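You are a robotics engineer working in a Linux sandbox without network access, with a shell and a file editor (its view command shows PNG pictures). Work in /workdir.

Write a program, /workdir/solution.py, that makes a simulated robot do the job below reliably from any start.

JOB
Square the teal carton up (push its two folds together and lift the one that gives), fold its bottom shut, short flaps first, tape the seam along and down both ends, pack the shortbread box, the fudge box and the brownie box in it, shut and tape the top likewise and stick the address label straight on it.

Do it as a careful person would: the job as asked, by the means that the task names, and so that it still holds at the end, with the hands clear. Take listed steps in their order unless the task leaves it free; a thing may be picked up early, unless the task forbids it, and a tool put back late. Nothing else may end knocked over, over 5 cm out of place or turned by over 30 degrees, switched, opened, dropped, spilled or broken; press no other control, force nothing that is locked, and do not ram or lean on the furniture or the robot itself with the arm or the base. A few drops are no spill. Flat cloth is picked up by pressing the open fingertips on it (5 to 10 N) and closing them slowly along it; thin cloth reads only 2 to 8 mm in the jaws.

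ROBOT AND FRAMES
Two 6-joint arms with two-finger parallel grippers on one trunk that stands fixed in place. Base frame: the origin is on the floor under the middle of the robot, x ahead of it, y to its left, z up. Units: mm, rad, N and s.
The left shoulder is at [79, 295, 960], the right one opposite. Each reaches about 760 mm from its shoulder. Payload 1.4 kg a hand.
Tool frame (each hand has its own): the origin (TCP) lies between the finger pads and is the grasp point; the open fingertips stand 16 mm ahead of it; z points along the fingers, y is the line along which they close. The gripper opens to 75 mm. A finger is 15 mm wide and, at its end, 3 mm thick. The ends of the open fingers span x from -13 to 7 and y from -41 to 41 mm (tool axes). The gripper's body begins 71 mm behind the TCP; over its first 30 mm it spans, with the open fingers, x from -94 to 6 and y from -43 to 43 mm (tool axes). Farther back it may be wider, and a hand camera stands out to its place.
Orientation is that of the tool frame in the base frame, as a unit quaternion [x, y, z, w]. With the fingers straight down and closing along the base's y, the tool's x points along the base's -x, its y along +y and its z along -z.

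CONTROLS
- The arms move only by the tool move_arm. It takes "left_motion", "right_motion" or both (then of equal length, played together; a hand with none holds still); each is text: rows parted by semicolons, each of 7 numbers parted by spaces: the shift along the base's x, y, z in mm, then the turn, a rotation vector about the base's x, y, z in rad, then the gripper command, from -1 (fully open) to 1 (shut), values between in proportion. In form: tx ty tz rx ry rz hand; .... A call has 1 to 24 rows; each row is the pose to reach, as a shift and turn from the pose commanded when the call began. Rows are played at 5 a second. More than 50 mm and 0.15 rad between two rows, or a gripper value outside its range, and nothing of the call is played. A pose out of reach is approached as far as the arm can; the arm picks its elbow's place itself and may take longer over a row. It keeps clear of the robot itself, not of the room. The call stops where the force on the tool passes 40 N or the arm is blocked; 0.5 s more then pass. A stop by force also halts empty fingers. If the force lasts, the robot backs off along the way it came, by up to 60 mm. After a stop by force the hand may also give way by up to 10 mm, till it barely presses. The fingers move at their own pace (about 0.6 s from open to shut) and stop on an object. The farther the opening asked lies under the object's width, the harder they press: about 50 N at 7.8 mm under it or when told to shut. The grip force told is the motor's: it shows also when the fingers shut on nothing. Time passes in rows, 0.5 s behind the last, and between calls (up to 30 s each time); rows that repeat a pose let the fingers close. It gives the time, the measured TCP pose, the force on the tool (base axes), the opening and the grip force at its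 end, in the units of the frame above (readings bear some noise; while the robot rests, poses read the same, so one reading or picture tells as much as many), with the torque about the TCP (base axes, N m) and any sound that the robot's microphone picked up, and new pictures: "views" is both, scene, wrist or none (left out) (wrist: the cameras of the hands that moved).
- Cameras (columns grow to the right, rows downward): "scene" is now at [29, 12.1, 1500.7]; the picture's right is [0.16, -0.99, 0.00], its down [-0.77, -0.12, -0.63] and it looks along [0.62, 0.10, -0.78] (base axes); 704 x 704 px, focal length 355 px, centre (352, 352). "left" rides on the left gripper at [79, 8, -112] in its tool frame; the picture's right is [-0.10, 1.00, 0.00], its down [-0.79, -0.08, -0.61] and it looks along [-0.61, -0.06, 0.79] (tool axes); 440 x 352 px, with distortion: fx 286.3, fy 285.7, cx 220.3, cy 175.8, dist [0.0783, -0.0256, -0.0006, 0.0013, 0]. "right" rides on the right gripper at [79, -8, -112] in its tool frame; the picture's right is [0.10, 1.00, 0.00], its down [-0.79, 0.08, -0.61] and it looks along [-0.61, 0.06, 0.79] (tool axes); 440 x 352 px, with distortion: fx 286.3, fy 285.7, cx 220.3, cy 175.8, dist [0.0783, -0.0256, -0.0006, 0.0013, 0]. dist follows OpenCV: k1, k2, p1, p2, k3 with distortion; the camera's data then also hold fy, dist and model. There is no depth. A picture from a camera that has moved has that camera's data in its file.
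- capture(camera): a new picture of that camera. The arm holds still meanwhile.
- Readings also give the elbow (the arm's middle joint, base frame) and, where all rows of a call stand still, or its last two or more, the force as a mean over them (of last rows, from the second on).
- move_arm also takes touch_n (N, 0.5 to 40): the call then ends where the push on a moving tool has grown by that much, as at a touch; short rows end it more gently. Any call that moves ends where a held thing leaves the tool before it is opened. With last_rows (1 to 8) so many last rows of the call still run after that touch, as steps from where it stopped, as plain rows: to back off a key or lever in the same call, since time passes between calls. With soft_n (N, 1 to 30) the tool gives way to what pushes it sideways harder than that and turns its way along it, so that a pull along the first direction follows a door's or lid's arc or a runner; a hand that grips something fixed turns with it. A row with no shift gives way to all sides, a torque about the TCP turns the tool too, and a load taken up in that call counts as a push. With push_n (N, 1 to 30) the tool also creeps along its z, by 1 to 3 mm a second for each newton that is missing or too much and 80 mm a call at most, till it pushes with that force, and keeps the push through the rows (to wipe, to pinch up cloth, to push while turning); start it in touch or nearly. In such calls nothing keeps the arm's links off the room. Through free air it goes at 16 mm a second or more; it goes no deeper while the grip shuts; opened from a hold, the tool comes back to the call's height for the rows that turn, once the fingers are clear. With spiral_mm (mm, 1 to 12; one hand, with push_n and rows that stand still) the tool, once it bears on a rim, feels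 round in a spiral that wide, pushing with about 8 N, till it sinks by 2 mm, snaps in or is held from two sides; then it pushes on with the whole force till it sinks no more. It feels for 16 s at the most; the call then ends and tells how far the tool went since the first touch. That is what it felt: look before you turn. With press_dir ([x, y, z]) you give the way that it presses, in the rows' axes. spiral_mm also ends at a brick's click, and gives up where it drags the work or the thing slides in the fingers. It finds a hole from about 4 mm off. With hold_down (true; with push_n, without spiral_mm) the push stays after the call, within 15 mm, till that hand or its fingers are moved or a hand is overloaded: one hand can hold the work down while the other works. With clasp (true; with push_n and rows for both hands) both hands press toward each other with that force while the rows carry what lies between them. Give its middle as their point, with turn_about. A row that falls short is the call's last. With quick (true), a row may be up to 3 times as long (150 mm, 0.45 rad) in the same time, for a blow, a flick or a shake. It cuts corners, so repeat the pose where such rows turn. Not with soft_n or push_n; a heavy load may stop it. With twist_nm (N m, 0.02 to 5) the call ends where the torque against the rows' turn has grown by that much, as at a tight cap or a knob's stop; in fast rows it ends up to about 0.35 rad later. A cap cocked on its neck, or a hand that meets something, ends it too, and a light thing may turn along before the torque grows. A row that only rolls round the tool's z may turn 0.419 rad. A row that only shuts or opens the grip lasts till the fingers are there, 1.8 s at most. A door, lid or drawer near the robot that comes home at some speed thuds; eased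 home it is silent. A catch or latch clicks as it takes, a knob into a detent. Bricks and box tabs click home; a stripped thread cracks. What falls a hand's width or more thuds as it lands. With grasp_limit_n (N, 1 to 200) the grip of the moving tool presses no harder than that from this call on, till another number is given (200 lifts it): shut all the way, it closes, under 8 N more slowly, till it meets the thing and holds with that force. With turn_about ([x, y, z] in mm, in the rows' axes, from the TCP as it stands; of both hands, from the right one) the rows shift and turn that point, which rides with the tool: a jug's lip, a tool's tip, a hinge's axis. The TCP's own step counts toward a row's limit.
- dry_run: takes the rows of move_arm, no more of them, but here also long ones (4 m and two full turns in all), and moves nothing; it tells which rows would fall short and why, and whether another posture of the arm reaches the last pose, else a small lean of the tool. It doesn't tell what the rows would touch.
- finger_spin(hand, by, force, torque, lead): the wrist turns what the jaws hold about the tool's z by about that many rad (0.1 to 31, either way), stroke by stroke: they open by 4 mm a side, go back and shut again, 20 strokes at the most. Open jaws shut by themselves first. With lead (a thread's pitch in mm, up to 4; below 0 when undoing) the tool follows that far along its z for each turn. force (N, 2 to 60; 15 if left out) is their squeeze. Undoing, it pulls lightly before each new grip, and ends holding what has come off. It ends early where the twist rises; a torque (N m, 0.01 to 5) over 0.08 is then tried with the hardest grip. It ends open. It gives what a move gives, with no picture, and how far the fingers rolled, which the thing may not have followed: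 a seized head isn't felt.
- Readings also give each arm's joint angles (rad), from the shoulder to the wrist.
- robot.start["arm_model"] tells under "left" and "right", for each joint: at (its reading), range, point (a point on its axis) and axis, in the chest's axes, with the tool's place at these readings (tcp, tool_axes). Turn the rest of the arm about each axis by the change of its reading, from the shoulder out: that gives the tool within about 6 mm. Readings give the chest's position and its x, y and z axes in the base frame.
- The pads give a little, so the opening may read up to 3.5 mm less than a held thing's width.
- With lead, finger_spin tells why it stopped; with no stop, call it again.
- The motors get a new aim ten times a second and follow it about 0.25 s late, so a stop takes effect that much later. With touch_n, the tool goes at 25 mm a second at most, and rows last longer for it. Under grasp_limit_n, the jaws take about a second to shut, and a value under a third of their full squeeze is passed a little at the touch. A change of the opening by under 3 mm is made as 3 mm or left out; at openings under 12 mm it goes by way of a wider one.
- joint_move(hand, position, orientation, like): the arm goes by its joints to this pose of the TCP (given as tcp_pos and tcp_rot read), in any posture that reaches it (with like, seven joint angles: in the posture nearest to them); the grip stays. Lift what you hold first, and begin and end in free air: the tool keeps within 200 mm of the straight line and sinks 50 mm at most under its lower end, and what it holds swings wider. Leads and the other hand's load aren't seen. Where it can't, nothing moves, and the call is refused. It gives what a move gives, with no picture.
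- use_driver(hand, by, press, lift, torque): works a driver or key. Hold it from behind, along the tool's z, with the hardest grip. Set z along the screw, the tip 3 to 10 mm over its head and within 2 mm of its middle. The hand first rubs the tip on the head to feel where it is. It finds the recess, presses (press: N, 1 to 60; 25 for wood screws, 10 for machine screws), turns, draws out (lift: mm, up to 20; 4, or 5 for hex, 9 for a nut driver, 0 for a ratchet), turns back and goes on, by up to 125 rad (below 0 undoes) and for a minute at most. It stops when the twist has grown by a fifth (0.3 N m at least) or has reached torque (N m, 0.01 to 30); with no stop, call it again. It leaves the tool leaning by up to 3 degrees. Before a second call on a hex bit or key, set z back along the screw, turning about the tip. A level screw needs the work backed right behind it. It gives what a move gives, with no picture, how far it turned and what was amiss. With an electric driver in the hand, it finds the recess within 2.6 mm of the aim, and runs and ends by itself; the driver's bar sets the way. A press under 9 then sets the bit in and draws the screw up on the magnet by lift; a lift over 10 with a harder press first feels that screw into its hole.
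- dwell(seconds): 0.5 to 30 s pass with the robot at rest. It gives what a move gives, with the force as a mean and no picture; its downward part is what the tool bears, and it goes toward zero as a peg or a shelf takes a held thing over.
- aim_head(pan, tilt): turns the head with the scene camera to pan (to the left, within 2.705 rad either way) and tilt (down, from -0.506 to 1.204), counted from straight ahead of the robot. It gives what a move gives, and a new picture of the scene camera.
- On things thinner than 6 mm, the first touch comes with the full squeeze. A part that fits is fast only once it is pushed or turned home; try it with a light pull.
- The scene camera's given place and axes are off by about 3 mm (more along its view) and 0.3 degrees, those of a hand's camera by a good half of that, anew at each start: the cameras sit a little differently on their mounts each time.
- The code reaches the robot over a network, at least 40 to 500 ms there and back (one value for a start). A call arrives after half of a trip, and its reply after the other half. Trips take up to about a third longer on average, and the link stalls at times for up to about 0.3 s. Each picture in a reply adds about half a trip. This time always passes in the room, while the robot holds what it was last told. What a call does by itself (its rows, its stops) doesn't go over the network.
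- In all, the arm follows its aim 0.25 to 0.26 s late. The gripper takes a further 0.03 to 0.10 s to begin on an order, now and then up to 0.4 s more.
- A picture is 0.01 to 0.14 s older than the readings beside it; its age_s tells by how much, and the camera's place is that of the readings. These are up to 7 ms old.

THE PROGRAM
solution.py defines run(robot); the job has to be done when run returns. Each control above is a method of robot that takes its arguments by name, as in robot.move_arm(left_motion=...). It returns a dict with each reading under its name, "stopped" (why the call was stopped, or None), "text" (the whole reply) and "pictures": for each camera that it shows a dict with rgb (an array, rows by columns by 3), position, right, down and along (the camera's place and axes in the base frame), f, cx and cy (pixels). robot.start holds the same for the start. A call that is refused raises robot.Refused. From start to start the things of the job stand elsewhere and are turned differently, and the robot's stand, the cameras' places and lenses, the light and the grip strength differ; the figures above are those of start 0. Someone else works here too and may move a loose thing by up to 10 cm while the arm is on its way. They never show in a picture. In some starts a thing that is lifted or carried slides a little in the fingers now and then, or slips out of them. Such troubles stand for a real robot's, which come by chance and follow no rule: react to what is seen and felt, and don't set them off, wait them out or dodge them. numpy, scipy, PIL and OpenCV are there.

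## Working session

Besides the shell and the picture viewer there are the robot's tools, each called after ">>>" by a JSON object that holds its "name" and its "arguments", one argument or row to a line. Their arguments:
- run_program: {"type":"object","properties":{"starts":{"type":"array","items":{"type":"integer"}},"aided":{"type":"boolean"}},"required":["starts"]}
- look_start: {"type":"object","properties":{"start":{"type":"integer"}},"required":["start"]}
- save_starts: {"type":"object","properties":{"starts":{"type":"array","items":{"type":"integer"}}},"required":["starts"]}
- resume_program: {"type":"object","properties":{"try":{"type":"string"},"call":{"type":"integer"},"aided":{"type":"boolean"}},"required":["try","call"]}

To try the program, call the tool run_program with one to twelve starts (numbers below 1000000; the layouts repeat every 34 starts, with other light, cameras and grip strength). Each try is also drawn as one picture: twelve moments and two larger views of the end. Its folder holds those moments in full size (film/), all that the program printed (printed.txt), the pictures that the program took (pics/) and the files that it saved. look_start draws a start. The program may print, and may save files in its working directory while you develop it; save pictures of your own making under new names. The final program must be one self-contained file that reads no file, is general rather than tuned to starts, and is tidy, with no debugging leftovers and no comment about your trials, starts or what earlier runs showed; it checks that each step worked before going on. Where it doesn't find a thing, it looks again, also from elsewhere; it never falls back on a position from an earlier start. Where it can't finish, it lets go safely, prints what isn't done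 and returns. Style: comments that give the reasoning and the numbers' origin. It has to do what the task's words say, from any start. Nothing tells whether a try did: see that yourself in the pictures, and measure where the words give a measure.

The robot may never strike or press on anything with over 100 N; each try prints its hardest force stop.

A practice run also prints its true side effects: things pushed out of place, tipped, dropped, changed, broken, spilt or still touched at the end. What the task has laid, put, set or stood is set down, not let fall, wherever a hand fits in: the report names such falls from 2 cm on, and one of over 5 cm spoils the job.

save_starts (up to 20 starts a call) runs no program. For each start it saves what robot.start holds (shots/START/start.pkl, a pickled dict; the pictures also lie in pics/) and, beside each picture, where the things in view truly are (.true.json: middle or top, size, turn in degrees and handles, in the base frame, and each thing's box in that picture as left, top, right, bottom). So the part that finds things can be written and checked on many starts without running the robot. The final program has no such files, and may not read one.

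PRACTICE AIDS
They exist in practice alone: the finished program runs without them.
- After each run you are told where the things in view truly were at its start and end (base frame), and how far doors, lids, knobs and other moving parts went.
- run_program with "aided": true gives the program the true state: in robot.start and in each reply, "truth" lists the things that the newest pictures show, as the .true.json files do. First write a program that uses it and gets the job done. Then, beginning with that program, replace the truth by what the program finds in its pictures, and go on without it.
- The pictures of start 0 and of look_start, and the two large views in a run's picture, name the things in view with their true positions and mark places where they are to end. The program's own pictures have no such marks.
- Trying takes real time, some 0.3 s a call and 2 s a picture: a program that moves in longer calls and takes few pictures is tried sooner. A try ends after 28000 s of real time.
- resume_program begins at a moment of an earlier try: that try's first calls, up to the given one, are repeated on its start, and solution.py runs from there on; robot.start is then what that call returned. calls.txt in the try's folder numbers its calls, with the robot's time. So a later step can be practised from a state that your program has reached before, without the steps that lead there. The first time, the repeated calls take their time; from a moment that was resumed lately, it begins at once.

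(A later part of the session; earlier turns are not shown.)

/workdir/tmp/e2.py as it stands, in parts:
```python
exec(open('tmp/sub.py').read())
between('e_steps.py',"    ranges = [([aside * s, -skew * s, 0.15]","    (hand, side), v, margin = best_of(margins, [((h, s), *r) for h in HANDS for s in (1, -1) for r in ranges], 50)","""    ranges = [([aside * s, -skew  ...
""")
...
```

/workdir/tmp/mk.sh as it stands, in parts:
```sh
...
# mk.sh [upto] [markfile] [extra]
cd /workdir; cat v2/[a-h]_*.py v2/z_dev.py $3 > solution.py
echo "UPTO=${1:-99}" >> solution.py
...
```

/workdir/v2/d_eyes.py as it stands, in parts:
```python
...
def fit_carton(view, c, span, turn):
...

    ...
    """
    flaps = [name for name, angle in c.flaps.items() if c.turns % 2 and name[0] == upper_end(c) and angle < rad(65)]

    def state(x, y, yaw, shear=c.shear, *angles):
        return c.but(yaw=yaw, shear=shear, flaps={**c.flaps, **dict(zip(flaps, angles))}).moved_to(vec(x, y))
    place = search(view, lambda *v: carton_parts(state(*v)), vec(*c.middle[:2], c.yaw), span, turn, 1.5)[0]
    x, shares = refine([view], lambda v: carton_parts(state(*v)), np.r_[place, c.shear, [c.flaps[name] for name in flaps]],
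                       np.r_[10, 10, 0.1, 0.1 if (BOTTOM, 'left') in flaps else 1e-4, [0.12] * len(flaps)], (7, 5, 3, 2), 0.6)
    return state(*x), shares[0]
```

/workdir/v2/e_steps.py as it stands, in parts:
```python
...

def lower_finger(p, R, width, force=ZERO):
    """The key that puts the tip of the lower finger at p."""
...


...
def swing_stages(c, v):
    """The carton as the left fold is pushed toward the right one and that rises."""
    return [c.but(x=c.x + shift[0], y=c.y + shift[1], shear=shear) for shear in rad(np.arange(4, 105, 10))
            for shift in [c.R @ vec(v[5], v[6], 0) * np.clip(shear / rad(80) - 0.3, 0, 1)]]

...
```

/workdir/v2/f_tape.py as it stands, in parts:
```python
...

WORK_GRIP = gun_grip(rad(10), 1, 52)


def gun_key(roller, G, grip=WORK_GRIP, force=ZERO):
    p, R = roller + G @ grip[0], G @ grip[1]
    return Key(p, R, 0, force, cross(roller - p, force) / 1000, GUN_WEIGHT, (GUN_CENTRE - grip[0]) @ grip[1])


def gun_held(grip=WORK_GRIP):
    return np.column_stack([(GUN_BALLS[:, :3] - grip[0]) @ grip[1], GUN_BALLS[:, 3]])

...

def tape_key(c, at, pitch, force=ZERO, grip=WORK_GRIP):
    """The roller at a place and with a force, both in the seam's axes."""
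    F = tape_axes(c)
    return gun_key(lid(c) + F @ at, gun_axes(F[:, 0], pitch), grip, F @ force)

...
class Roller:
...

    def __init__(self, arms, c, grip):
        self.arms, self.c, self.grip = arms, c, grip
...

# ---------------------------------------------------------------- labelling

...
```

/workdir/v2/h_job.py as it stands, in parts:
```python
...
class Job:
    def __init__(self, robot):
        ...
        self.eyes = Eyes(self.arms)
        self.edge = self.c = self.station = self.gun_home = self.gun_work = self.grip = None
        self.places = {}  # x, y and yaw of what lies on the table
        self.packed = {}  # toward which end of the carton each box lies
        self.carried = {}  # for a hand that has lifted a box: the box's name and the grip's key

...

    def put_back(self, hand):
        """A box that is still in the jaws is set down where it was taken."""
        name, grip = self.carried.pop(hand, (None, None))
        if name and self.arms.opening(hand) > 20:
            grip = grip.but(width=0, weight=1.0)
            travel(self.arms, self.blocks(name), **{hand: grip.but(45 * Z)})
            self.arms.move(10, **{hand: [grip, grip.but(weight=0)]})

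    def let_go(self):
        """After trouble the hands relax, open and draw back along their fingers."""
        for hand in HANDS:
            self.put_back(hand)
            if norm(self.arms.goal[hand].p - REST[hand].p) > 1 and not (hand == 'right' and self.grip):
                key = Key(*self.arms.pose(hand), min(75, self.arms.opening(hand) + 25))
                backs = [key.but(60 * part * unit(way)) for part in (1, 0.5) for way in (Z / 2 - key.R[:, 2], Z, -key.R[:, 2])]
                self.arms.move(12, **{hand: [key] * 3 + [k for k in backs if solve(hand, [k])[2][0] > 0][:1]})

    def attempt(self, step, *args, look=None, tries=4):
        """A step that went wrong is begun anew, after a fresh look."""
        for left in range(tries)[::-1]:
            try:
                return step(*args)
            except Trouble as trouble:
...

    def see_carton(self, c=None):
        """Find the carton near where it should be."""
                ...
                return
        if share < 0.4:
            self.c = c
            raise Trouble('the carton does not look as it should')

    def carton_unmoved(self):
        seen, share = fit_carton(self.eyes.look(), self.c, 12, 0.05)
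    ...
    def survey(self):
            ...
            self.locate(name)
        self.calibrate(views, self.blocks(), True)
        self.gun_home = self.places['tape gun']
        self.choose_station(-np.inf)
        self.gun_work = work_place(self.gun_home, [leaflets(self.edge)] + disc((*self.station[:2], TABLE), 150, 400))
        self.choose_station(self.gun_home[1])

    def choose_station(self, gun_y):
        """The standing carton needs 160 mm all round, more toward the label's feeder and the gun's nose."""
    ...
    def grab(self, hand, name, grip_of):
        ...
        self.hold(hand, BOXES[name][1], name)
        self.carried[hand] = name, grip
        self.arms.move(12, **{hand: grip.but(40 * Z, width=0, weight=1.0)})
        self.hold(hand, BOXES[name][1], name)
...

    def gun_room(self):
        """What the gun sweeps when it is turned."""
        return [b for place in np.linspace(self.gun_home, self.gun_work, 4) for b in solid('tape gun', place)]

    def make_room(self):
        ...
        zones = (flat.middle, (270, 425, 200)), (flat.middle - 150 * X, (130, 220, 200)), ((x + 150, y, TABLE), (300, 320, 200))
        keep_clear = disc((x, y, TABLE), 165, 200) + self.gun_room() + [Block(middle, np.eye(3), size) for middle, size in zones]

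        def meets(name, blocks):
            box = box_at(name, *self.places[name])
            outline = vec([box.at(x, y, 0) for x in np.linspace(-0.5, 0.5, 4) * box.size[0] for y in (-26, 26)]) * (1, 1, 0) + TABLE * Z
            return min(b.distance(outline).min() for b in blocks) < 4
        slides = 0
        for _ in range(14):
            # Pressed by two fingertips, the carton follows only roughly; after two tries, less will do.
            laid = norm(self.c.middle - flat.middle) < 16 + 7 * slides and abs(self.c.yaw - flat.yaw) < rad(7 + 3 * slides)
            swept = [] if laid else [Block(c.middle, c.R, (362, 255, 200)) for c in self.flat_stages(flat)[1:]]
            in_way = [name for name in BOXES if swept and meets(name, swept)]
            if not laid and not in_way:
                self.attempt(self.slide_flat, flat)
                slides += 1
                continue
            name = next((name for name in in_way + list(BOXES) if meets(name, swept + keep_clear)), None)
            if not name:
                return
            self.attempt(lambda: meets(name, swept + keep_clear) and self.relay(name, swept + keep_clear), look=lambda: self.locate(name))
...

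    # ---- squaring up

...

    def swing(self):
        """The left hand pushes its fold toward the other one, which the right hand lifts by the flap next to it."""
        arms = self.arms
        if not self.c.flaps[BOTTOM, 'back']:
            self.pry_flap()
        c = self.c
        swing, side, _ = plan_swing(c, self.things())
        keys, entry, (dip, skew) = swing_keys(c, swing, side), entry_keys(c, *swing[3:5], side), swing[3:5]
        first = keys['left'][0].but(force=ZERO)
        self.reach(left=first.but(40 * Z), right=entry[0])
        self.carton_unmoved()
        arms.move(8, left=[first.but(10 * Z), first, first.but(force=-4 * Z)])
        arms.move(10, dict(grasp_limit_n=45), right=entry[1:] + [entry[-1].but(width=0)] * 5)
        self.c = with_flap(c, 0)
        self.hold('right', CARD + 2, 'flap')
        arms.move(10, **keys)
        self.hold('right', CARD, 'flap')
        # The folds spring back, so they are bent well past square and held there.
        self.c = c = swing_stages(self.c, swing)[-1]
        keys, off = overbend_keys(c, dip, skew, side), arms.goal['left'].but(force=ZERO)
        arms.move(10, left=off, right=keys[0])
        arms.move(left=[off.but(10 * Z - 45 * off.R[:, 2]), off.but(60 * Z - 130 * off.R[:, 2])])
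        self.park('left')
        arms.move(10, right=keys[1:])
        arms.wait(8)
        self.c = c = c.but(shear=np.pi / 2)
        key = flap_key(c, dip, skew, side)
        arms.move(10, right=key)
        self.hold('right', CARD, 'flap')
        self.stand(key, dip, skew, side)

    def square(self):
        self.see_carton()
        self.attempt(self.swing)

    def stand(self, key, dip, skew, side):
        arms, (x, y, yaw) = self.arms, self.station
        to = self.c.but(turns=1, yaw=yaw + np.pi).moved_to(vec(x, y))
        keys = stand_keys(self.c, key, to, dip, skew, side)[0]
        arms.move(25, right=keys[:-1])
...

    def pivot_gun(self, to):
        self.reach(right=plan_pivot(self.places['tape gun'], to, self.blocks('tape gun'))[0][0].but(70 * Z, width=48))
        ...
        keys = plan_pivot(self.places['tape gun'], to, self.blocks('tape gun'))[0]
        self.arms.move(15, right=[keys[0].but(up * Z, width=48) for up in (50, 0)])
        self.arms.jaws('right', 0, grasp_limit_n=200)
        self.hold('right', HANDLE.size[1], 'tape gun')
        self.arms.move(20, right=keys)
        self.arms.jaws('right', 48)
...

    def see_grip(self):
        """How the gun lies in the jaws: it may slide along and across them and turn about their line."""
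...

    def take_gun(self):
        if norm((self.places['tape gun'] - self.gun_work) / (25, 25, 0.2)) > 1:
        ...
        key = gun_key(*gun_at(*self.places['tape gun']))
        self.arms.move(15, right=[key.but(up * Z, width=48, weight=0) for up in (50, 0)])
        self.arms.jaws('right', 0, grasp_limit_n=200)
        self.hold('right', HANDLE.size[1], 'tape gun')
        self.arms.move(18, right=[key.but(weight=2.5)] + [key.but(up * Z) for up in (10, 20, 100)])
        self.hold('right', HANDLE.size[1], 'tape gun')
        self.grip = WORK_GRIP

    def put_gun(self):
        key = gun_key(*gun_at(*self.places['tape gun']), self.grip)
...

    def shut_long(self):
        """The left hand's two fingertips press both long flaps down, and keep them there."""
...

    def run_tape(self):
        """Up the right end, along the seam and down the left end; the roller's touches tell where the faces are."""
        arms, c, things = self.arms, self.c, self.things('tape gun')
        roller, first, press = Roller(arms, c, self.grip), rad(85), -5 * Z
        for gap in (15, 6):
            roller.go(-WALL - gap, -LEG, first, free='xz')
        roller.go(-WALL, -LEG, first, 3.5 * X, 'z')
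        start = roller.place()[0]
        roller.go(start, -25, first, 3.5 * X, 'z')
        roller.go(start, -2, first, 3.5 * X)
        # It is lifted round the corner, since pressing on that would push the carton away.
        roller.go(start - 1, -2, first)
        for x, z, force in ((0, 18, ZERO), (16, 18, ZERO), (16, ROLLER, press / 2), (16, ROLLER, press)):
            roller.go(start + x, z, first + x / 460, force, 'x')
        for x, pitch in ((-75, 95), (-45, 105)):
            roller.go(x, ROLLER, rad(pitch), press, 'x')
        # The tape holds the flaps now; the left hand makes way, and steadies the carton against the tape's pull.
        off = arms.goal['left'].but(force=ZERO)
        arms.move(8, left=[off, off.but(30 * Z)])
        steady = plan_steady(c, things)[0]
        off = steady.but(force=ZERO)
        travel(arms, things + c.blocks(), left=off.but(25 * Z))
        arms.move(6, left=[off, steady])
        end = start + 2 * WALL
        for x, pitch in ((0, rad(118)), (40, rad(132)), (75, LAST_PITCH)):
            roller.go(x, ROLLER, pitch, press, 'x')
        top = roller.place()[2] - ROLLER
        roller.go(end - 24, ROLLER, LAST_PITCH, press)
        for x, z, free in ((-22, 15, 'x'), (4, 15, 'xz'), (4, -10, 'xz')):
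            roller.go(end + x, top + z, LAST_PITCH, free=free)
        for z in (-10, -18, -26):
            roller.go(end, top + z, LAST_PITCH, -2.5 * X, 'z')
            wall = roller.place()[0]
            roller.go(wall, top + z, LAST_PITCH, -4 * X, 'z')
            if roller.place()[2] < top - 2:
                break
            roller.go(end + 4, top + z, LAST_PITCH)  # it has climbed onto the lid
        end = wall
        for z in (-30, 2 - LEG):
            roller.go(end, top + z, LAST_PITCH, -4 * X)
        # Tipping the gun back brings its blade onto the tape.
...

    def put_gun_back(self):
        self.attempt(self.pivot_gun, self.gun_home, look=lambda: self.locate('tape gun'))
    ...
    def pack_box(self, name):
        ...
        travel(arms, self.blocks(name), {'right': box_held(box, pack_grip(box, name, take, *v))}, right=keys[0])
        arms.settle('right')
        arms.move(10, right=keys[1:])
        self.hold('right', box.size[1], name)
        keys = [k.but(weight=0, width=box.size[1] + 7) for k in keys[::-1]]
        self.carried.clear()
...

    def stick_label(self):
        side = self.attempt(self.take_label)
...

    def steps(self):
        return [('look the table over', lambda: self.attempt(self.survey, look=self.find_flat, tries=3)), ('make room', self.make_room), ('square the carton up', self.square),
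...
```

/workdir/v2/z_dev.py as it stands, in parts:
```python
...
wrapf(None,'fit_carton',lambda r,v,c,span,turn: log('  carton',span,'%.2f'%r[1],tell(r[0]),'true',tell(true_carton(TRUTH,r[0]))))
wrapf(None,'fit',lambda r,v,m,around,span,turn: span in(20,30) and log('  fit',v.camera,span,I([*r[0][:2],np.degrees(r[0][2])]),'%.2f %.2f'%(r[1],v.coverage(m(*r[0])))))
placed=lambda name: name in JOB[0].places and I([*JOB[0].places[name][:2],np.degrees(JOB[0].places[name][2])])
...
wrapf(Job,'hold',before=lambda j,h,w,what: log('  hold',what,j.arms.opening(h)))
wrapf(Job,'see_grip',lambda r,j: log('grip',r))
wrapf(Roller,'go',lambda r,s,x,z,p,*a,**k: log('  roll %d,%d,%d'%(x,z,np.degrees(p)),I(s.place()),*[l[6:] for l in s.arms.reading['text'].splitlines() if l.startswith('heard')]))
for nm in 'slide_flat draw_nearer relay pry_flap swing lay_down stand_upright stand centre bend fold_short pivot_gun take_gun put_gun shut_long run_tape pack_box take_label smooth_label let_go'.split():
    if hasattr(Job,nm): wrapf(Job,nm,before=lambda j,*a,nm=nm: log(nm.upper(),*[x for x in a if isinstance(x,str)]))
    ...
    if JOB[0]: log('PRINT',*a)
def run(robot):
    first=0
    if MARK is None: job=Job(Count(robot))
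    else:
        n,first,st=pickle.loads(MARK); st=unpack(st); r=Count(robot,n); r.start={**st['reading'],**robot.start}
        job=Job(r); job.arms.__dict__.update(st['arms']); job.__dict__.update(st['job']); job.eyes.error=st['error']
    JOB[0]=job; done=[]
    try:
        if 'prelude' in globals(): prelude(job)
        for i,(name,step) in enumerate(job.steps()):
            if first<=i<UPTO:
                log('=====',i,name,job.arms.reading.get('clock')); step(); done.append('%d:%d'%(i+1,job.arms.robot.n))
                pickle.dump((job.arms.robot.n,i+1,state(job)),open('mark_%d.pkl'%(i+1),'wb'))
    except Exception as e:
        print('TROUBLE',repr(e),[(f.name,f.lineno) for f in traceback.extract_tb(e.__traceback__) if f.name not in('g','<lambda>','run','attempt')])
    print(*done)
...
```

```bash
cd /workdir; cat tmp/sub.py; cat > tmp/p1.py <<'E'
exec(open('/workdir/tmp/sub.py').read())
H='h_job.py'
sub(H,"""        self.edge = self.c = self.station = self.gun_home = self.gun_work = self.grip = None
""","""        self.edge = self.c = self.station = self.gun_home = self.gun_work = None
        self.keep_clear = []  # where no box may lie
""")
sub(H,"for a hand that has lifted a box: the box's name and the grip's key","for a hand that has lifted a box or the gun: its name and the grip's key")
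between(H,"    def put_back(self, hand):","    def attempt(",'''    def put_back(self, hand):
        """What is still in the jaws is set down where it was taken."""
        name, grip = self.carried.pop(hand, (None, None))
        if name and self.arms.opening(hand) > 15:
            held = gun_held() if name == 'tape gun' else box_held(box_at(name, *self.places[name]), grip)
            travel(self.arms, self.blocks(name), {hand: held}, **{hand: grip.but(70 * Z)})
            self.arms.move(10, **{hand: [grip.but(10 * Z), grip, grip.but(weight=0)]})
            free = grip.but(weight=0, width=min(75, self.arms.opening(hand) + 26))
            self.arms.move(20, **{hand: [free] * 3 + [free.but(90 * Z)]})

    def let_go(self):
        """After trouble the hands relax, open and draw back along their fingers."""
        for hand in HANDS:
            if hand in self.carried and self.arms.opening(hand) > 15:
                self.put_back(hand)
            elif norm(self.arms.goal[hand].p - REST[hand].p) > 1:
                self.carried.pop(hand, None)
                key = Key(*self.arms.pose(hand), min(75, self.arms.opening(hand) + 25))
                backs = [key.but(60 * part * unit(way)) for part in (1, 0.5) for way in (Z / 2 - key.R[:, 2], Z, -key.R[:, 2])]
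                self.arms.move(12, **{hand: [key] * 3 + [k for k in backs if solve(hand, [k])[2][0] > 0][:1]})

''')
sub(H,'''        name, grip = self.carried.pop(hand, (None, None))
        if name and self.arms.opening(hand) > 15:
            held = gun_held() if name == 'tape gun' else box_held(box_at(name, *self.places[name]), grip)
            travel(self.arms, self.blocks(name), {hand: held}, **{hand: grip.but(70 * Z)})
            self.arms.move(10, **{hand: [grip.but(10 * Z), grip, grip.but(weight=0)]})
            free = grip.but(weight=0, width=min(75, self.arms.opening(hand) + 26))
            self.arms.move(20, **{hand: [free] * 3 + [free.but(90 * Z)]})
''','''        name, grip = self.carried[hand]
        held = gun_held() if name == 'tape gun' else box_held(box_at(name, *self.places[name]), grip)
        travel(self.arms, self.blocks(name), {hand: held}, **{hand: grip.but(70 * Z)})
        self.arms.move(10, **{hand: [grip.but(10 * Z), grip, grip.but(weight=0)]})
        free = grip.but(weight=0, width=min(75, self.arms.opening(hand) + 26))
        del self.carried[hand]
        self.arms.move(20, **{hand: [free] * 3 + [free.but(90 * Z)]})
''')
sub(H,"What is still in the jaws is set down where it was taken.","What is in the jaws is set down where it was taken.")
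sub(H,"self.carried[hand] = name, grip\n","self.carried[hand] = name, grip.but(width=0, weight=1.0)\n")
between(H,"    def see_carton(self, c=None):","    def carton_unmoved(",'''    def watch(self, view):
        """Someone else may move a loose thing: one that shows better elsewhere is located anew, and a box put out of the way."""
        for name in [name for name in (*BOXES, 'tape gun') if name in self.places]:
            model, here = LOOKS[name][0], self.places[name]
            there, share = fit(view, model, here, 110, 0.5)
            if norm((there - here)[:2]) > 20 and share * view.coverage(model(*there)) > max(0.3, fit(view, model, here, 10, 0.1)[1] + 0.2):
                self.places[name] = there
                self.locate(name)
                if name in BOXES:
                    self.clear_away(name, self.keep_clear)
                self.park()
                return True
        return False

    def see_carton(self, *states):
        """Find the carton near where it should be, in the one of these states that fits best."""
        states = states or [self.c]
        self.park(blocks=[b for c in states for b in c.blocks()])
        view = self.eyes.look()
        for span, turn in ((30, 0.2), (140, 0.7)):
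            c, share = max((fit_carton(view, c, span, turn) for c in states), key=lambda fitted: fitted[1])
            if share > 0.65:
                break
        if share < 0.5:
            self.c = states[0]
            raise Trouble('the carton does not look as it should')
        self.c = c
        return self.see_carton() if self.watch(view) else view

''')
sub(H,"""        self.calibrate(views, self.blocks(), True)
""","""        self.calibrate(views, self.blocks(), True)
        self.see_carton()
""")
between(H,"    def gun_room(self):","    def gun_room(self):",'''    def meets(self, name, blocks):
        box = box_at(name, *self.places[name])
        outline = vec([box.at(x, y, 0) for x in np.linspace(-0.5, 0.5, 4) * box.size[0] for y in (-26, 26)]) * (1, 1, 0) + TABLE * Z
        return any(b.distance(outline).min() < 4 for b in blocks)

    def clear_away(self, name, blocks):
        for _ in range(5):
            self.attempt(lambda: self.meets(name, blocks) and self.relay(name, blocks), look=lambda: self.locate(name))

''')
between(H,"        keep_clear = disc((x, y, TABLE), 165, 200)","    # ---- squaring up",'''        keep_clear = disc((x, y, TABLE), 165, 200) + self.gun_room() + [Block(middle, np.eye(3), size) for middle, size in zones]
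        slides = 0
        for _ in range(12):
            # Pressed by two fingertips, the carton follows only roughly; after two tries, less will do.
            laid = norm(self.c.middle - flat.middle) < 16 + 7 * slides and abs(self.c.yaw - flat.yaw) < rad(7 + 3 * slides)
            swept = [] if laid else [Block(c.middle, c.R, (362, 255, 200)) for c in self.flat_stages(flat)[1:]]
            in_way = [name for name in BOXES if self.meets(name, swept or keep_clear)]
            if in_way:
                self.clear_away(in_way[0], swept + keep_clear)
                self.see_carton()
            elif swept:
                self.attempt(self.slide_flat, flat)
                slides += 1
            else:
                self.keep_clear = keep_clear
                return
        raise Trouble('there is no room for the carton')

''')
# squaring
between(H,"    def swing(self):","    def stand(self,",'''    def swing(self):
        """The left hand pushes its fold toward the other one, which the right hand lifts by the flap next to it."""
        arms = self.arms
        if self.c.shear < rad(15) and self.c.flaps[BOTTOM, 'back'] > -RAISED / 2:
            self.pry_flap()
        c = self.c
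        swing, side, _ = plan_swing(c, self.things())
        keys, entry, (dip, skew) = swing_keys(c, swing, side), entry_keys(c, *swing[3:5], side), swing[3:5]
        first = keys['left'][0].but(force=ZERO)
        self.reach(left=first.but(40 * Z), right=entry[0])
        self.carton_unmoved()
        arms.move(8, left=[first.but(10 * Z), first, first.but(force=-4 * Z * (c.shear < rad(15)))])
        arms.move(10, dict(grasp_limit_n=45), right=entry[1:] + [entry[-1].but(width=0)] * 5)
        self.hold('right', CARD + 2, 'flap')
        arms.move(10, **keys)
        self.hold('right', CARD, 'flap')
        # The folds spring back, so they are bent well past square and held there.
        self.c = c = swing_stages(with_flap(c, 0), swing)[-1]
        keys, off = overbend_keys(c, dip, skew, side), arms.goal['left'].but(force=ZERO)
        arms.move(10, left=off, right=keys[0])
        arms.move(left=[off.but(10 * Z - 45 * off.R[:, 2]), off.but(60 * Z - 130 * off.R[:, 2])])
        self.park('left')
        arms.move(10, right=keys[1:])
        arms.wait(8)
        self.c = c = c.but(shear=np.pi / 2)
        key = flap_key(c, dip, skew, side)
        arms.move(10, right=key)
        self.hold('right', CARD, 'flap')
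        self.stand(key, dip, skew, side)

    def square(self):
        def look():
            """A carton that has left the jaws may lie more or less open, or stand already."""
            lying = self.c.but(turns=0, yaw=-np.pi / 2 if self.c.turns else self.c.yaw, flaps=None)
            states = [with_flap(lying.but(shear=rad(shear)), RAISED) for shear in (2, 25, 45, 65, 85)] + [lying.but(shear=rad(2))]
            self.see_tumbled(*[c.moved_to(self.c.middle) for c in states + [lying.but(turns=1, shear=rad(85), yaw=self.station[2])]])
        self.attempt(lambda: self.c.turns or self.swing(), look=look, tries=5)

''')
sub('e_steps.py','''    return [c.but(x=c.x + shift[0], y=c.y + shift[1], shear=shear) for shear in rad(np.arange(4, 105, 10))
            for shift in [c.R @ vec(v[5], v[6], 0) * np.clip(shear / rad(80) - 0.3, 0, 1)]]''','''    shears = np.linspace(max(c.shear, rad(4)), rad(104), 11)
    parts = np.clip(shears / rad(80) - 0.3, 0, 1)
    shifts = np.outer(parts - parts[0], c.R @ vec(v[5], v[6], 0))
    return [c.but(x=c.x + x, y=c.y + y, shear=shear) for shear, (x, y, _) in zip(shears, shifts)]''')
sub('d_eyes.py',"""np.r_[10, 10, 0.1, 0.1 if (BOTTOM, 'left') in flaps else 1e-4, [0.12] * len(flaps)]""","""np.r_[10, 10, 0.1, 0.1 if loose else 1e-4, [0.12] * len(flaps)]""")
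sub('d_eyes.py',"""and angle < rad(65)]

""","""and angle < rad(65)]
    loose = (BOTTOM, 'left') in flaps or (c.turns == 0 and c.shear > rad(15))

""")
# taping
between(H,"    def see_grip(self):","    def take_gun(self):","")
sub(H,"""        self.arms.move(18, right=[key.but(weight=2.5)] + [key.but(up * Z) for up in (10, 20, 100)])
        self.hold('right', HANDLE.size[1], 'tape gun')
        self.grip = WORK_GRIP
""","""        self.carried['right'] = 'tape gun', key
        self.arms.move(18, right=[key.but(weight=2.5)] + [key.but(up * Z) for up in (10, 20, 100)])
        travel(self.arms, self.blocks('tape gun'), {'right': gun_held()}, right=tape_key(self.c, vec(-WALL - 50, 0, -LEG), rad(80)))
        self.hold('right', HANDLE.size[1], 'tape gun')
""")
between(H,"    def put_gun(self):","    def shut_long(self):","")
sub(H,"""        if share < 0.4:
            raise Trouble('the long flaps are not shut')""","""        if share < 0.4 or self.arms.pose('left')[0][2] > keys[-1].p[2] + 8:
            raise Trouble('the long flaps are not shut')""")
between(H,"    def run_tape(self):","    def put_gun_back(self):",'''    def run_tape(self):
        """Up the right end, along the seam and down the left end; the roller's touches tell where the faces are.

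        Tells whether the tape was heard to unroll on all three, and the roller kept to its way.
        """
        arms, c, things = self.arms, self.c, self.things('tape gun')
        roller, first, press = Roller(arms, c), rad(85), -5 * Z
        for push in (3.5, 4.5, 5.5):
            for gap in (15, 6):
                roller.go(-WALL - gap, -LEG, first, free='xz')
            roller.go(-WALL, -LEG, first, push * X, 'z')
            start = roller.place()[0]
            roller.go(start, -25, first, push * X, 'z')
            roller.go(start, -2, first, push * X)
            if roller.has_heard('rip'):
                break
            roller.go(-WALL - 15, -2, first)
        else:
            raise Trouble('the tape does not stick')
        # It is lifted round the corner, since pressing on that would push the carton away.
        roller.go(start - 1, -2, first)
        for x, z, force in ((0, 18, ZERO), (16, 18, ZERO), (16, ROLLER, press / 2), (16, ROLLER, press)):
            roller.go(start + x, z, first + x / 460, force, 'x')
        for x, pitch in ((-75, 95), (-45, 105)):
            roller.go(x, ROLLER, rad(pitch), press, 'x')
        # The tape holds the flaps now; the left hand makes way, and steadies the carton against the tape's pull.
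        off = arms.goal['left'].but(force=ZERO)
        roller.insist(8, left=[off, off.but(30 * Z)])
        steady = plan_steady(c, things)[0]
        off = steady.but(force=ZERO)
        travel(arms, things + c.blocks(), left=off.but(25 * Z))
        roller.insist(6, left=[off, steady])
        end = start + 2 * WALL
        for x, pitch in ((0, rad(118)), (40, rad(132)), (75, LAST_PITCH)):
            roller.go(x, ROLLER, pitch, press, 'x')
        top = roller.place()[2] - ROLLER
        roller.go(end - 24, ROLLER, LAST_PITCH, press)
        good = roller.has_heard('rip') and abs(top) < 10 and abs(roller.place()[1]) < 12
        for x, z, free in ((-22, 15, 'x'), (4, 15, 'xz'), (4, -10, 'xz')):
            roller.go(end + x, top + z, LAST_PITCH, free=free)
        for z in (-10, -18, -26):
            roller.go(end, top + z, LAST_PITCH, -2.5 * X, 'z')
            wall = roller.place()[0]
            roller.go(wall, top + z, LAST_PITCH, -4 * X, 'z')
            if roller.place()[2] < top - 2:
                break
            roller.go(end + 4, top + z, LAST_PITCH)  # it has climbed onto the lid
        end = wall
        for z in (-30, 2 - LEG):
            roller.go(end, top + z, LAST_PITCH, -4 * X)
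        good = good and roller.has_heard('rip') and roller.place()[2] < top + 15 - LEG
        # Tipping the gun back brings its blade onto the tape.
        for pitch in rad([138, 130, 122, 114, 106]):
            roller.go(end, top + 2 - LEG, pitch, -4 * X)
            if roller.has_heard('snap'):
                break
        roller.go(end + 10, -LEG, pitch + rad(8))
        roller.go(WALL + 40, -LEG, pitch + rad(8))
        roller.go(WALL + 40, 60, rad(110), step=15)
        roller.go(-200, 70, rad(80), step=25)
        roller.insist(35, left=[off, off.but(30 * Z)])
        self.park('left')
        return good

    def tape(self):
        """A strip that came out badly gets another one over it."""
        def look():
            self.see_carton(*[folded(self.c, long_walls(self.c), rad(angle)) for angle in (48, 90)])
            self.locate('tape gun')

        def strip():
            self.take_gun()
            self.shut_long()
            good = self.run_tape()
            self.put_back('right')
            view = self.see_carton()
            if not good or not taped(view, self.c):
                raise Trouble('the tape does not lie well')
        self.attempt(strip, look=look)

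''')
T='f_tape.py'
sub(T,"def gun_key(roller, G, grip=WORK_GRIP, force=ZERO):\n    p, R = roller + G @ grip[0], G @ grip[1]\n    return Key(p, R, 0, force, cross(roller - p, force) / 1000, GUN_WEIGHT, (GUN_CENTRE - grip[0]) @ grip[1])",
"def gun_key(roller, G, force=ZERO):\n    p, R = roller + G @ GRIP_POINT, G @ GRIP_AXES\n    return Key(p, R, 0, force, cross(roller - p, force) / 1000, GUN_WEIGHT, (GUN_CENTRE - GRIP_POINT) @ GRIP_AXES)")
sub(T,"WORK_GRIP = gun_grip","GRIP_POINT, GRIP_AXES = gun_grip")
sub(T,"def gun_held(grip=WORK_GRIP):\n    return np.column_stack([(GUN_BALLS[:, :3] - grip[0]) @ grip[1], GUN_BALLS[:, 3]])","def gun_held():\n    return np.column_stack([(GUN_BALLS[:, :3] - GRIP_POINT) @ GRIP_AXES, GUN_BALLS[:, 3]])")
sub(T,"force=ZERO, grip=WORK_GRIP):","force=ZERO):")
sub(T,"pitch), grip, F @ force)","pitch), F @ force)")
between(T,"    def __init__(self, arms, c, grip):","# ---------------------------------------------------------------- labelling",'''    def __init__(self, arms, c):
        self.arms, self.c = arms, c
        self.offset, self.heard = np.zeros(3), ''

    def place(self):
        tip, R = self.arms.pose('right')
        return (tip - R @ GRIP_AXES.T @ GRIP_POINT - lid(self.c)) @ tape_axes(self.c)

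    def has_heard(self, sound):
        """Whether that sound was made since the last time of asking."""
        heard, self.heard = self.heard, ''
        return sound in heard

    def insist(self, step, **paths):
        """While the tape joins gun and carton there is no way back, so a move that was stopped is made again."""
        arms = self.arms
        for left in (2, 1, 0):
            try:
                return arms.move(step, **paths)
            except Trouble as trouble:
                if not left or arms.opening('right') < 15:
                    raise
                if isinstance(trouble, Short):
                    # The robot keeps its arms apart by their commanded poses, and that of the left arm rises as it presses less.
                    arms.move(step, left=arms.goal['left'].but(force=arms.goal['left'].force / 2))
            finally:
                self.heard += ''.join(line for line in arms.reading['text'].splitlines() if line.startswith('heard'))

    def go(self, x, z, pitch, force=ZERO, free='', step=8):
        """What the roller misses across the seam, and along the axes named free, is made up for in the next move."""
        aim = vec(x, 0, z)
        self.insist(step, right=tape_key(self.c, aim + self.offset, pitch, force))
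        self.offset -= 0.6 * (self.place() - aim) * ['x' in free, True, 'z' in free]


def taped(view, c):
    """Whether both ends and the middle of the seam look less teal than the flaps beside them."""
    def teal(x, ys):
        return view.amount('teal', [lid(c) + tape_axes(c) @ vec(x + dx, y, 0) for dx in (-15, 0, 15) for y in ys])
    return all(teal(x, (-8, 0, 8)) < 0.15 + 0.5 * teal(x, (-52, -44, 44, 52)) for x in (-80, 0, 80))


''')
# packing
sub(H,"""        self.hold('right', box.size[1], name)
        keys = [k.but(weight=0, width=box.size[1] + 7) for k in keys[::-1]]""","""        if arms.pose('right')[0][2] > keys[-1].p[2] + 12:
            arms.move(10, right=keys[-2::-1])
            raise Trouble('the %s did not go down in the carton' % name)
        keys = [k.but(weight=0, width=box.size[1] + 7) for k in keys[::-1]]""")
sub(H,"""        arms.settle('right')
        arms.move(10, right=keys[1:])""","""        arms.settle('right')
        self.hold('right', box.size[1], name)
        arms.move(10, right=keys[1:])""")
# label
between(H,"    def stick_label(self):","    def steps(self):",'''    def lay_label(self):
        side = self.take_label()
        keys = lay_keys(self.c, side, LAYING)
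        self.reach(held={'left': vec([[0, 0, z, 25] for z in (25, 60)])}, left=keys[0])
        self.arms.move(5, left=keys[1:])
        keys = [k.but(width=10) for k in lay_keys(self.c, side, ((78, 8), (100, 10), (120, 50)))]
        self.arms.move(5, left=keys[:1] * 3 + keys[1:])
        return self.see_label()

    def see_label(self):
        """Where the label lies on the lid."""
        view, aim = self.see_carton(), label_place(self.c)

        def label(x, y, yaw):
            return Block((x, y, aim.middle[2]), spin(2, yaw), aim.size)
        for _ in range(2):
            place, share = fit(view, lambda *v: [(label(*v), 'white', '')], vec(*aim.middle[:2], self.c.yaw), 40, 0.5)
            if share > 0.4:
                return label(*place)
            view = self.look_at(*aim.middle[:2], aim.middle[2] - TABLE, 260, [view.eye])
        raise Trouble('the label is not on the carton')

    def stick_label(self):
        label = self.attempt(self.lay_label)
        points = [label.at(x, 0, 0) for x in (30, 0, -30)]
        hand, keys, _ = plan_press(points, [0] * 3, 26, self.things(), [(self.c.yaw - 0.3, self.c.yaw + 0.3)], ['left'])
        self.reach(**{hand: keys[0].but(30 * Z)})
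        for key in keys:
            self.arms.move(8, **{hand: [key.but(15 * Z), key, key.but(force=-6 * Z), key.but(force=-6 * Z), key, key.but(15 * Z)]})
        askew = abs(np.degrees(azimuth(self.see_label().R[:, 0]) - self.c.yaw))
        self.park()
        if askew > 8:
            raise Trouble('the label sticks askew by %d degrees' % askew)

''')
open('/workdir/v2/i_run.py','w').write('''

def run(robot):
    job = Job(robot)
    steps = job.steps()
    try:
        while steps:
            steps[0][1]()
            del steps[0]
        print('done')
    except Exception as trouble:  # whatever went wrong, the hands have to let go
        print('stopped: %s\\nnot done: %s' % (trouble, ', '.join(name for name, _ in steps)))
        for safe_end in (job.let_go, job.park):
            with suppress(Exception):
                safe_end()
''')
Z_='z_dev.py'
sub(Z_,"wrapf(Job,'see_grip',lambda r,j: log('grip',r))\n","wrapf(Job,'see_label',lambda r,j: log('label',I([*r.middle[:2],np.degrees(azimuth(r.R[:,0]))]),'carton',tell(j.c),'true',true_place('label')))\nwrapf(None,'taped',lambda r,v,c: log('taped',r,*[I([100*v.amount('teal',[lid(c)+tape_axes(c)@vec(x+dx,y,0) for dx in (-15,0,15) for y in ys]) for ys in ((-8,0,8),(-52,-44,44,52))]) for x in (-80,0,80)]))\nwrapf(Job,'run_tape',lambda r,j: log('strip good',r))\n")
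sub(Z_,"put_gun shut_long run_tape pack_box take_label smooth_label","put_back shut_long run_tape pack_box take_label")
sub(Z_,"wrapf(None,'fit',lambda r,v,m,around,span,turn: span in(20,30)","wrapf(None,'fit',lambda r,v,m,around,span,turn: span in(20,30,40)")
sub(Z_,"job.arms.__dict__.update(st['arms']); job.__dict__.update(st['job'])","job.arms.__dict__.update(st['arms']); job.__dict__.update(st['job'])")
E
python3 tmp/p1.py; grep -n "WORK_GRIP\|self.grip\b\|put_gun\b" v2/[a-i]_*.py; tmp/mk.sh; cat tmp/vlib.py | head -5; cat v2/a_geo.py | sed -n 1,40p
```

```text
def sub(f,a,b,cnt=1):
    f='/workdir/v2/'+f; s=open(f).read(); assert a in s,(f,a); open(f,'w').write(s.replace(a,b,cnt))
def between(f,a,b,new):
    "replace from the start of a up to (not including) b"
    f='/workdir/v2/'+f; s=open(f).read(); i=s.index(a); j=s.index(b,i+1) if b else len(s); open(f,'w').write(s[:i]+new+s[j:])
v2/f_tape.py:15:WORK_GRIP = gun_grip(rad(10), 1, 52)
v2/f_tape.py:18:def gun_key(roller, G, grip=WORK_GRIP, force=ZERO):
v2/f_tape.py:23:def gun_held(grip=WORK_GRIP):
v2/f_tape.py:76:def tape_key(c, at, pitch, force=ZERO, grip=WORK_GRIP):
v2/f_tape.py:121:        self.arms, self.c, self.grip = arms, c, grip
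v2/f_tape.py:126:        return (tip - R @ self.grip[1].T @ self.grip[0] - lid(self.c)) @ tape_axes(self.c)
v2/f_tape.py:131:        key = tape_key(self.c, aim + self.offset, pitch, force, self.grip)
v2/h_job.py:509:            return WORK_GRIP[0] + (v[0], 0, v[1]), spin(1, v[2]) @ WORK_GRIP[1]
v2/h_job.py:515:        self.grip = WORK_GRIP
v2/h_job.py:529:        self.grip = WORK_GRIP
v2/h_job.py:531:    def put_gun(self):
v2/h_job.py:532:        key = gun_key(*gun_at(*self.places['tape gun']), self.grip)
v2/h_job.py:533:        travel(self.arms, self.blocks('tape gun'), {'right': gun_held(self.grip)}, right=key.but(80 * Z))
v2/h_job.py:537:        self.grip = None
v2/h_job.py:554:        roller, first, press = Roller(arms, c, self.grip), rad(85), -5 * Z
v2/h_job.py:611:        self.put_gun()
exec(open('/workdir/tmp/lib2.py').read()); exec(open('/workdir/v2/x_dev.py').read())
def load(d):
    D=pickle.load(open(d+'/data.pkl','rb'))
    for e in D: e['pic']['rgb']=cv2.imdecode(e['pic']['rgb'],1); e['T']={t['name']:t for t in e['truth'] or []}
    return D
"""Make up, pack, tape and label the teal carton with two arms.

Units are mm, rad, N and s in the robot's base frame. A hand's pose is the
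point midway between its fingertips together with its tool axes.
"""
import re
from contextlib import suppress

import cv2
import numpy as np
from scipy.optimize import least_squares
from scipy.spatial.distance import cdist
from scipy.spatial.transform import Rotation

X, Y, Z = np.eye(3)
ZERO = np.zeros(3)
rad = np.radians
HANDS = ('left', 'right')
SIDE = {'left': 1, 'right': -1}
TABLE = 740.0  # height of the table top


class Trouble(Exception):
    """A step did not come out as it should."""


# ---------------------------------------------------------------- geometry

def vec(*v):
    return np.array(v if len(v) > 1 else v[0], float)


def norm(v):
    return np.linalg.norm(v, axis=-1)


def unit(v):
    return np.asarray(v, float) / norm(v)[..., None]

Traceback (most recent call last):
  File "/workdir/tmp/p1.py", line 81, in <module>
    between(H,"    def gun_room(self):","    def gun_room(self):",'''    def meets(self, name, blocks):
    ~~~~~~~^^^^^^^^^^^^^^^^^^^^^^^^^^^^^^^^^^^^^^^^^^^^^^^^^^^^^^^^^^^^^^^^^^^^^^^^^^^^^^^^^^^^^^^^^^^^
  File "<string>", line 5, in between
ValueError: substring not found
```

```bash
cd /workdir; python3 - <<'E'
s=open('tmp/p1.py').read()
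i=s.index('''between(H,"    def gun_room(self):"''')
s="exec(open('/workdir/tmp/sub.py').read())\nH='h_job.py'\n"+s[i:]
s=s.replace('''between(H,"    def gun_room(self):","    def gun_room(self):",''','''sub(H,"    def gun_room(self):",''').replace("""look=lambda: self.locate(name))

''')""","""look=lambda: self.locate(name))

    def gun_room(self):''')""",1)
open('tmp/p1b.py','w').write(s)
E
python3 tmp/p1b.py; grep -n "WORK_GRIP\|self.grip\b\|put_gun\b" v2/[a-i]_*.py; tmp/mk.sh; python3 -m pyflakes solution.py 2>&1 | head; cat tmp/sweep.py | head -80
```

```text
python3.13: No module named pyflakes
"""planning-only run of the Job on the layouts: perfect arms, believed = true"""
import sys,traceback
exec(open('/workdir/tmp/lib2.py').read())
class Fake:
    def __init__(s,n):
        s.start=pickle.load(open(f'/workdir/shots/{n}/start.pkl','rb')); s.t=0
        s.P={h:(vec(s.start[h+'_tcp_pos']),Rotation.from_quat(s.start[h+'_tcp_rot']).as_matrix(),-1) for h in SIDE}
    def rep(s):
        r={'stopped':None,'text':'heard snap'}
        for h,(p,R,g) in s.P.items():
            q,_=inverse(h,p+16*R[:,2],R); k=SIDE[h]
            if s.arms and s.arms.pending.get(h) is not None: q=s.arms.pending[h]
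            r.update({h+'_tcp_pos':p,h+'_tcp_rot':Rotation.from_matrix(R).as_quat(),h+'_grip_width':37.5*(1-g),h+'_joint angles':[-k*q[0],q[1],0,q[2],q[3],k*q[4]+np.pi/2,-k*q[5]]})
        return r
    arms=None
    def move_arm(s,**kw):
        for h in SIDE:
            if h+'_motion' in kw:
                rows=kw[h+'_motion'].split(';'); v=vec([float(x) for x in rows[-1].split()]); p,R,g=s.P[h]; s.P[h]=(p+v[:3],from_vector(v[3:6])@R,v[6])
        s.t+=0.8+len(rows)/5
        return s.rep()
    def __getattr__(s,k): return lambda **kw:s.rep()
_play=Arms.play
def play(s,rows,o): s.pending={**getattr(s,'pending',{}),**{h:solve(h,[r[-1][3]])[0][0] for h,r in rows.items()}}; s.robot.arms=s; _play(s,rows,o)
Arms.play=play
LOG=[]
def spy(name,pick):
    f=globals()[name]
    def g(*a,**k):
        r=f(*a,**k); m=pick(r,a)
        if m is not None: LOG.append((name[5:9],m))
        return r
    globals()[name]=g
mn=lambda m:int(np.min(m))
spy('plan_pry',lambda r,a:mn(r[2])); spy('plan_swing',lambda r,a:mn(r[2])); spy('plan_bend',lambda r,a:mn(r[2])); spy('plan_short',lambda r,a:mn(r[1])); spy('plan_lay_down',lambda r,a:mn(r[1])); spy('plan_upright',lambda r,a:r[0][0]+str(mn(r[2]))+' '+I(r[3]*(1,57,100))); spy('plan_steady',lambda r,a:mn(r[1]))
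spy('plan_rake',lambda r,a:'%d,%d'%(mn(r[2]),57*r[1][0])); spy('plan_pack',lambda r,a:mn(r[2])); spy('plan_press',lambda r,a:mn(r[2])); spy('plan_label',lambda r,a:mn(r[2])); spy('plan_pivot',lambda r,a:mn(r[1]))
spy('plan_relay',lambda r,a:r and '%s%s>%s:%d'%(a[1][0],r[1][0].upper(),I(r[4].middle[:2]),r[0]))
class Dry(Job):
    def setup(s,n):
        C,B=layout(n); T=LAY[n]; s.edge=T['swirl lollipop']['centre'][0]-158; s.c=C; yn=T['swirl lollipop']['centre'][1]-463; yn=yn-60*(yn%50!=45)
        s.true={k:vec(*B[k].middle[:2],azimuth(B[k].R[:,0])) for k in BOXES}; t=T['address label']; s.true['label']=vec(*t['centre'][:2],rad(t['yaw']+90))
        rng=np.random.default_rng(n); s.true['tape gun']=vec(s.edge+220,min(yn-373+rng.uniform(-15,15),C.y-365),rad(5+rng.uniform(-12,12))); s.places['tray']=vec(s.edge+220,yn+463,0); s.yn=yn
    def find_flat(s): travel(s.arms,[UNKNOWN],**REST)
    def calibrate(s,v,blocks,near):
        for h in HANDS:
            for k in calibration_keys(h,s.c,blocks,near) if FULL else []: s.reach(blocks,**{h:k})
    def locate(s,name):
        p=s.places.pop(name,None); p=s.true[name] if p is None else p
        s.park(blocks=[UNKNOWN])
        if FULL: s.look_at(*p[:2],LOOKS[name][2],200+1.2*LOOKS[name][3])
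        s.places[name]=p
    def see_tumbled(s,*st):
        s.park(blocks=[b for c in st for b in c.blocks()]); s.look_at(*st[0].middle[:2],110,380,[vec(29,12,1500)],[b for c in st for b in c.blocks()]); s.c=st[1]; s.see_carton()
    def look_again(s,*a): pass
    def carton_unmoved(s): pass
    def hold(s,*a): pass
    def see_grip(s): pass
    def see_carton(s,*st):
        st=st or [s.c]; s.park(blocks=[b for c in st for b in c.blocks()]); s.c=st[0]
    def pry_flap(s):
        keys=plan_pry(s.c,s.things())[0]; s.reach(**{h:k[0] for h,k in keys.items()}); s.arms.move(**{h:k[1:] for h,k in keys.items()}); s.c=with_flap(s.c,RAISED); s.see_carton()
    def attempt(s,step,*a,**k): return step(*a)
Eyes.look=lambda s,c='scene':None
find=lambda *a:[]; fit_carton=lambda v,c,*a:(c,1)
args=sys.argv[1:]; FULL='full' in args; upto=int(([a[2:] for a in args if a.startswith('to')]+[99])[0])
for n in [int(a) for a in args if a.isdigit()]:
    LOG.clear(); job=Dry(Fake(n)); job.setup(n); t=time.time(); end='ok'
    try:
        for i,(name,step) in enumerate(job.steps()[:upto]): step(); LOG.append(('|',''))
    except Trouble as e: end='FAIL %s %s'%(e,[(f.name,f.lineno) for f in traceback.extract_tb(e.__traceback__)][1:-1])
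    print(n,'e%d y%d'%(job.edge,job.yn),I(job.station[:2]),' '.join('%s%s'%(a if a!='rela' else '',b) for a,b in LOG if a=='|' or not isinstance(b,int) or b<12 or a=='pres'),end,'%ds/%ds'%(job.arms.robot.t,time.time()-t),flush=True)
```

```bash
cd /workdir; cat > tmp/p2.py <<'E'
exec(open('/workdir/tmp/sub.py').read())
H='h_job.py'
between(H,"        self.gun_home = self.places['tape gun']\n","    def choose_station(",'''        self.choose_station(-np.inf)
        self.gun_work = work_place(self.places['tape gun'], [leaflets(self.edge)] + disc((*self.station[:2], TABLE), 150, 400))
        self.choose_station(self.places['tape gun'][1])

''')
sub(H,"np.linspace(self.gun_home, self.gun_work, 4)","np.linspace(self.places['tape gun'], self.gun_work, 4)")
sub(H,"""                    self.clear_away(name, self.keep_clear)
""","""                    self.clear_away(name, self.keep_clear)
                else:
                    self.choose_station(self.places[name][1])
""")
sub(H,"""        self.arms.move(15, right=[keys[0].but(up * Z, width=48) for up in (50, 0)])
        self.arms.jaws('right', 0, grasp_limit_n=200)
        self.hold('right', HANDLE.size[1], 'tape gun')
""","""        self.grip_gun(keys[0])
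""")
sub(H,"""        self.arms.move(15, right=[key.but(up * Z, width=48, weight=0) for up in (50, 0)])
        self.arms.jaws('right', 0, grasp_limit_n=200)
        self.hold('right', HANDLE.size[1], 'tape gun')
""","""        self.grip_gun(key)
""")
sub(H,"    def pivot_gun(self, to):",'''    def grip_gun(self, key):
        self.arms.move(15, right=[key.but(up * Z, width=48, weight=0) for up in (50, 0)])
        self.arms.jaws('right', 0, grasp_limit_n=200)
        self.hold('right', HANDLE.size[1], 'tape gun')
        if self.gun_home is None:
            self.gun_home = self.places['tape gun']

    def pivot_gun(self, to):''')
between(H,"    def tape(self):","    def put_gun_back(self):",'''    def tape(self):
        """A strip that doesn't both feel and look right gets a second one over it."""
        def look():
            self.see_carton(*[folded(self.c, long_walls(self.c), rad(angle)) for angle in (48, 90)])
            self.locate('tape gun')

        def strip():
            self.take_gun()
            self.shut_long()
            felt = self.run_tape()
            self.put_back('right')
            return felt, taped(self.see_carton(), self.c)
        if not all(self.attempt(strip, look=look)) and not any(self.attempt(strip, look=look)):
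            raise Trouble('the tape does not lie well')

''')
E
python3 tmp/p2.py; sed -i "s/^    def see_grip(s): pass/    def see_label(s): s.see_carton(); return label_place(s.c)/; s/^find=lambda \*a:\[\];/taped=lambda *a:True; find=lambda *a:[];/; s/'heard snap'/'heard snap rip'/" tmp/sweep.py; tmp/mk.sh; cat > tmp/t1.py <<'E'
exec(open('/workdir/tmp/look.py').read())
for run,ns in {'084_start11':(221,281,500,551,576),'084_start8':(274,337,494,546,573),'084_start24':(271,331),'084_start13':(292,352)}.items():
    for n in ns:
        v,job,T=getlook(run,n); c=folded(job.c,WALLS,np.pi/2).but(shear=np.pi/2).moved_to(job.c.middle); c,sh=fit_carton(v,c,30,0.2)
        aim=label_place(c); pl,s=fit(v,lambda x,y,yaw:[(Block((x,y,aim.middle[2]),spin(2,yaw),aim.size),'white','')],vec(*aim.middle[:2],c.yaw),40,0.5)
        print(run,n,'%.2f'%sh,taped(v,c),*[I([100*v.amount('teal',[lid(c)+tape_axes(c)@vec(x+dx,y,0) for dx in (-15,0,15) for y in ys]) for ys in ((-8,0,8),(-52,-44,44,52))]) for x in (-80,0,80)],'label %.2f'%s,I(pl[:2]-aim.middle[:2]),'%.1f'%np.degrees(pl[2]-c.yaw))
E
python3 tmp/t1.py; python3 tmp/sweep.py 24
```

```text
084_start11 221 0.89 False 100,93 45,67 96,92 label 0.00 16,8 0.0
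084_start11 281 0.89 True 0,100 0,100 0,100 label 0.38 40,16 11.3
084_start11 500 0.71 False 95,98 52,67 93,94 label 0.00 8,0 -28.6
084_start11 551 0.72 True 0,100 0,100 0,100 label 0.46 25,42 -1.2
084_start11 576 0.79 True 0,100 0,50 0,100 label 1.00 -3,4 -1.0
084_start8 274 0.89 False 82,100 39,100 89,100 label 0.12 22,6 29.5
084_start8 337 0.91 True 0,100 0,100 0,100 label 0.30 19,34 0.1
084_start8 494 0.74 False 95,100 42,89 90,97 label 0.06 8,8 -0.2
084_start8 546 0.78 True 0,100 0,100 0,100 label 0.47 21,38 -1.1
084_start8 573 0.79 True 0,100 0,50 0,100 label 1.00 -2,0 0.6
084_start24 271 0.72 False 100,100 42,82 100,95 label 0.12 8,15 30.4
084_start24 331 0.82 True 0,100 0,100 0,100 label 0.50 18,43 -0.5
084_start13 292 0.74 False 96,100 50,92 89,93 label 0.12 6,15 0.1
084_start13 352 0.75 True 0,100 0,100 0,100 label 0.50 47,13 -3.9
24 e290 y-55 470,-130 | bR>450,127:16 | | | | upril22 1,-63,21 | pack-24 sR>330,-333:78 pack-222 fL>350,67:83 pack-10 bL>370,107:90 | bend8 | | | pres24 | ok 986s/37s
```

```bash
cd /workdir; python3 - <<'E'
exec(open('/workdir/tmp/sub.py').read())
sub('h_job.py',"""            if share > 0.4:
                return label(*place)""","""            if share > 0.65:  # the shiny tape alone fits up to a half
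                return label(*place)""")
E
tmp/mk.sh
```

```text
(no output)
```

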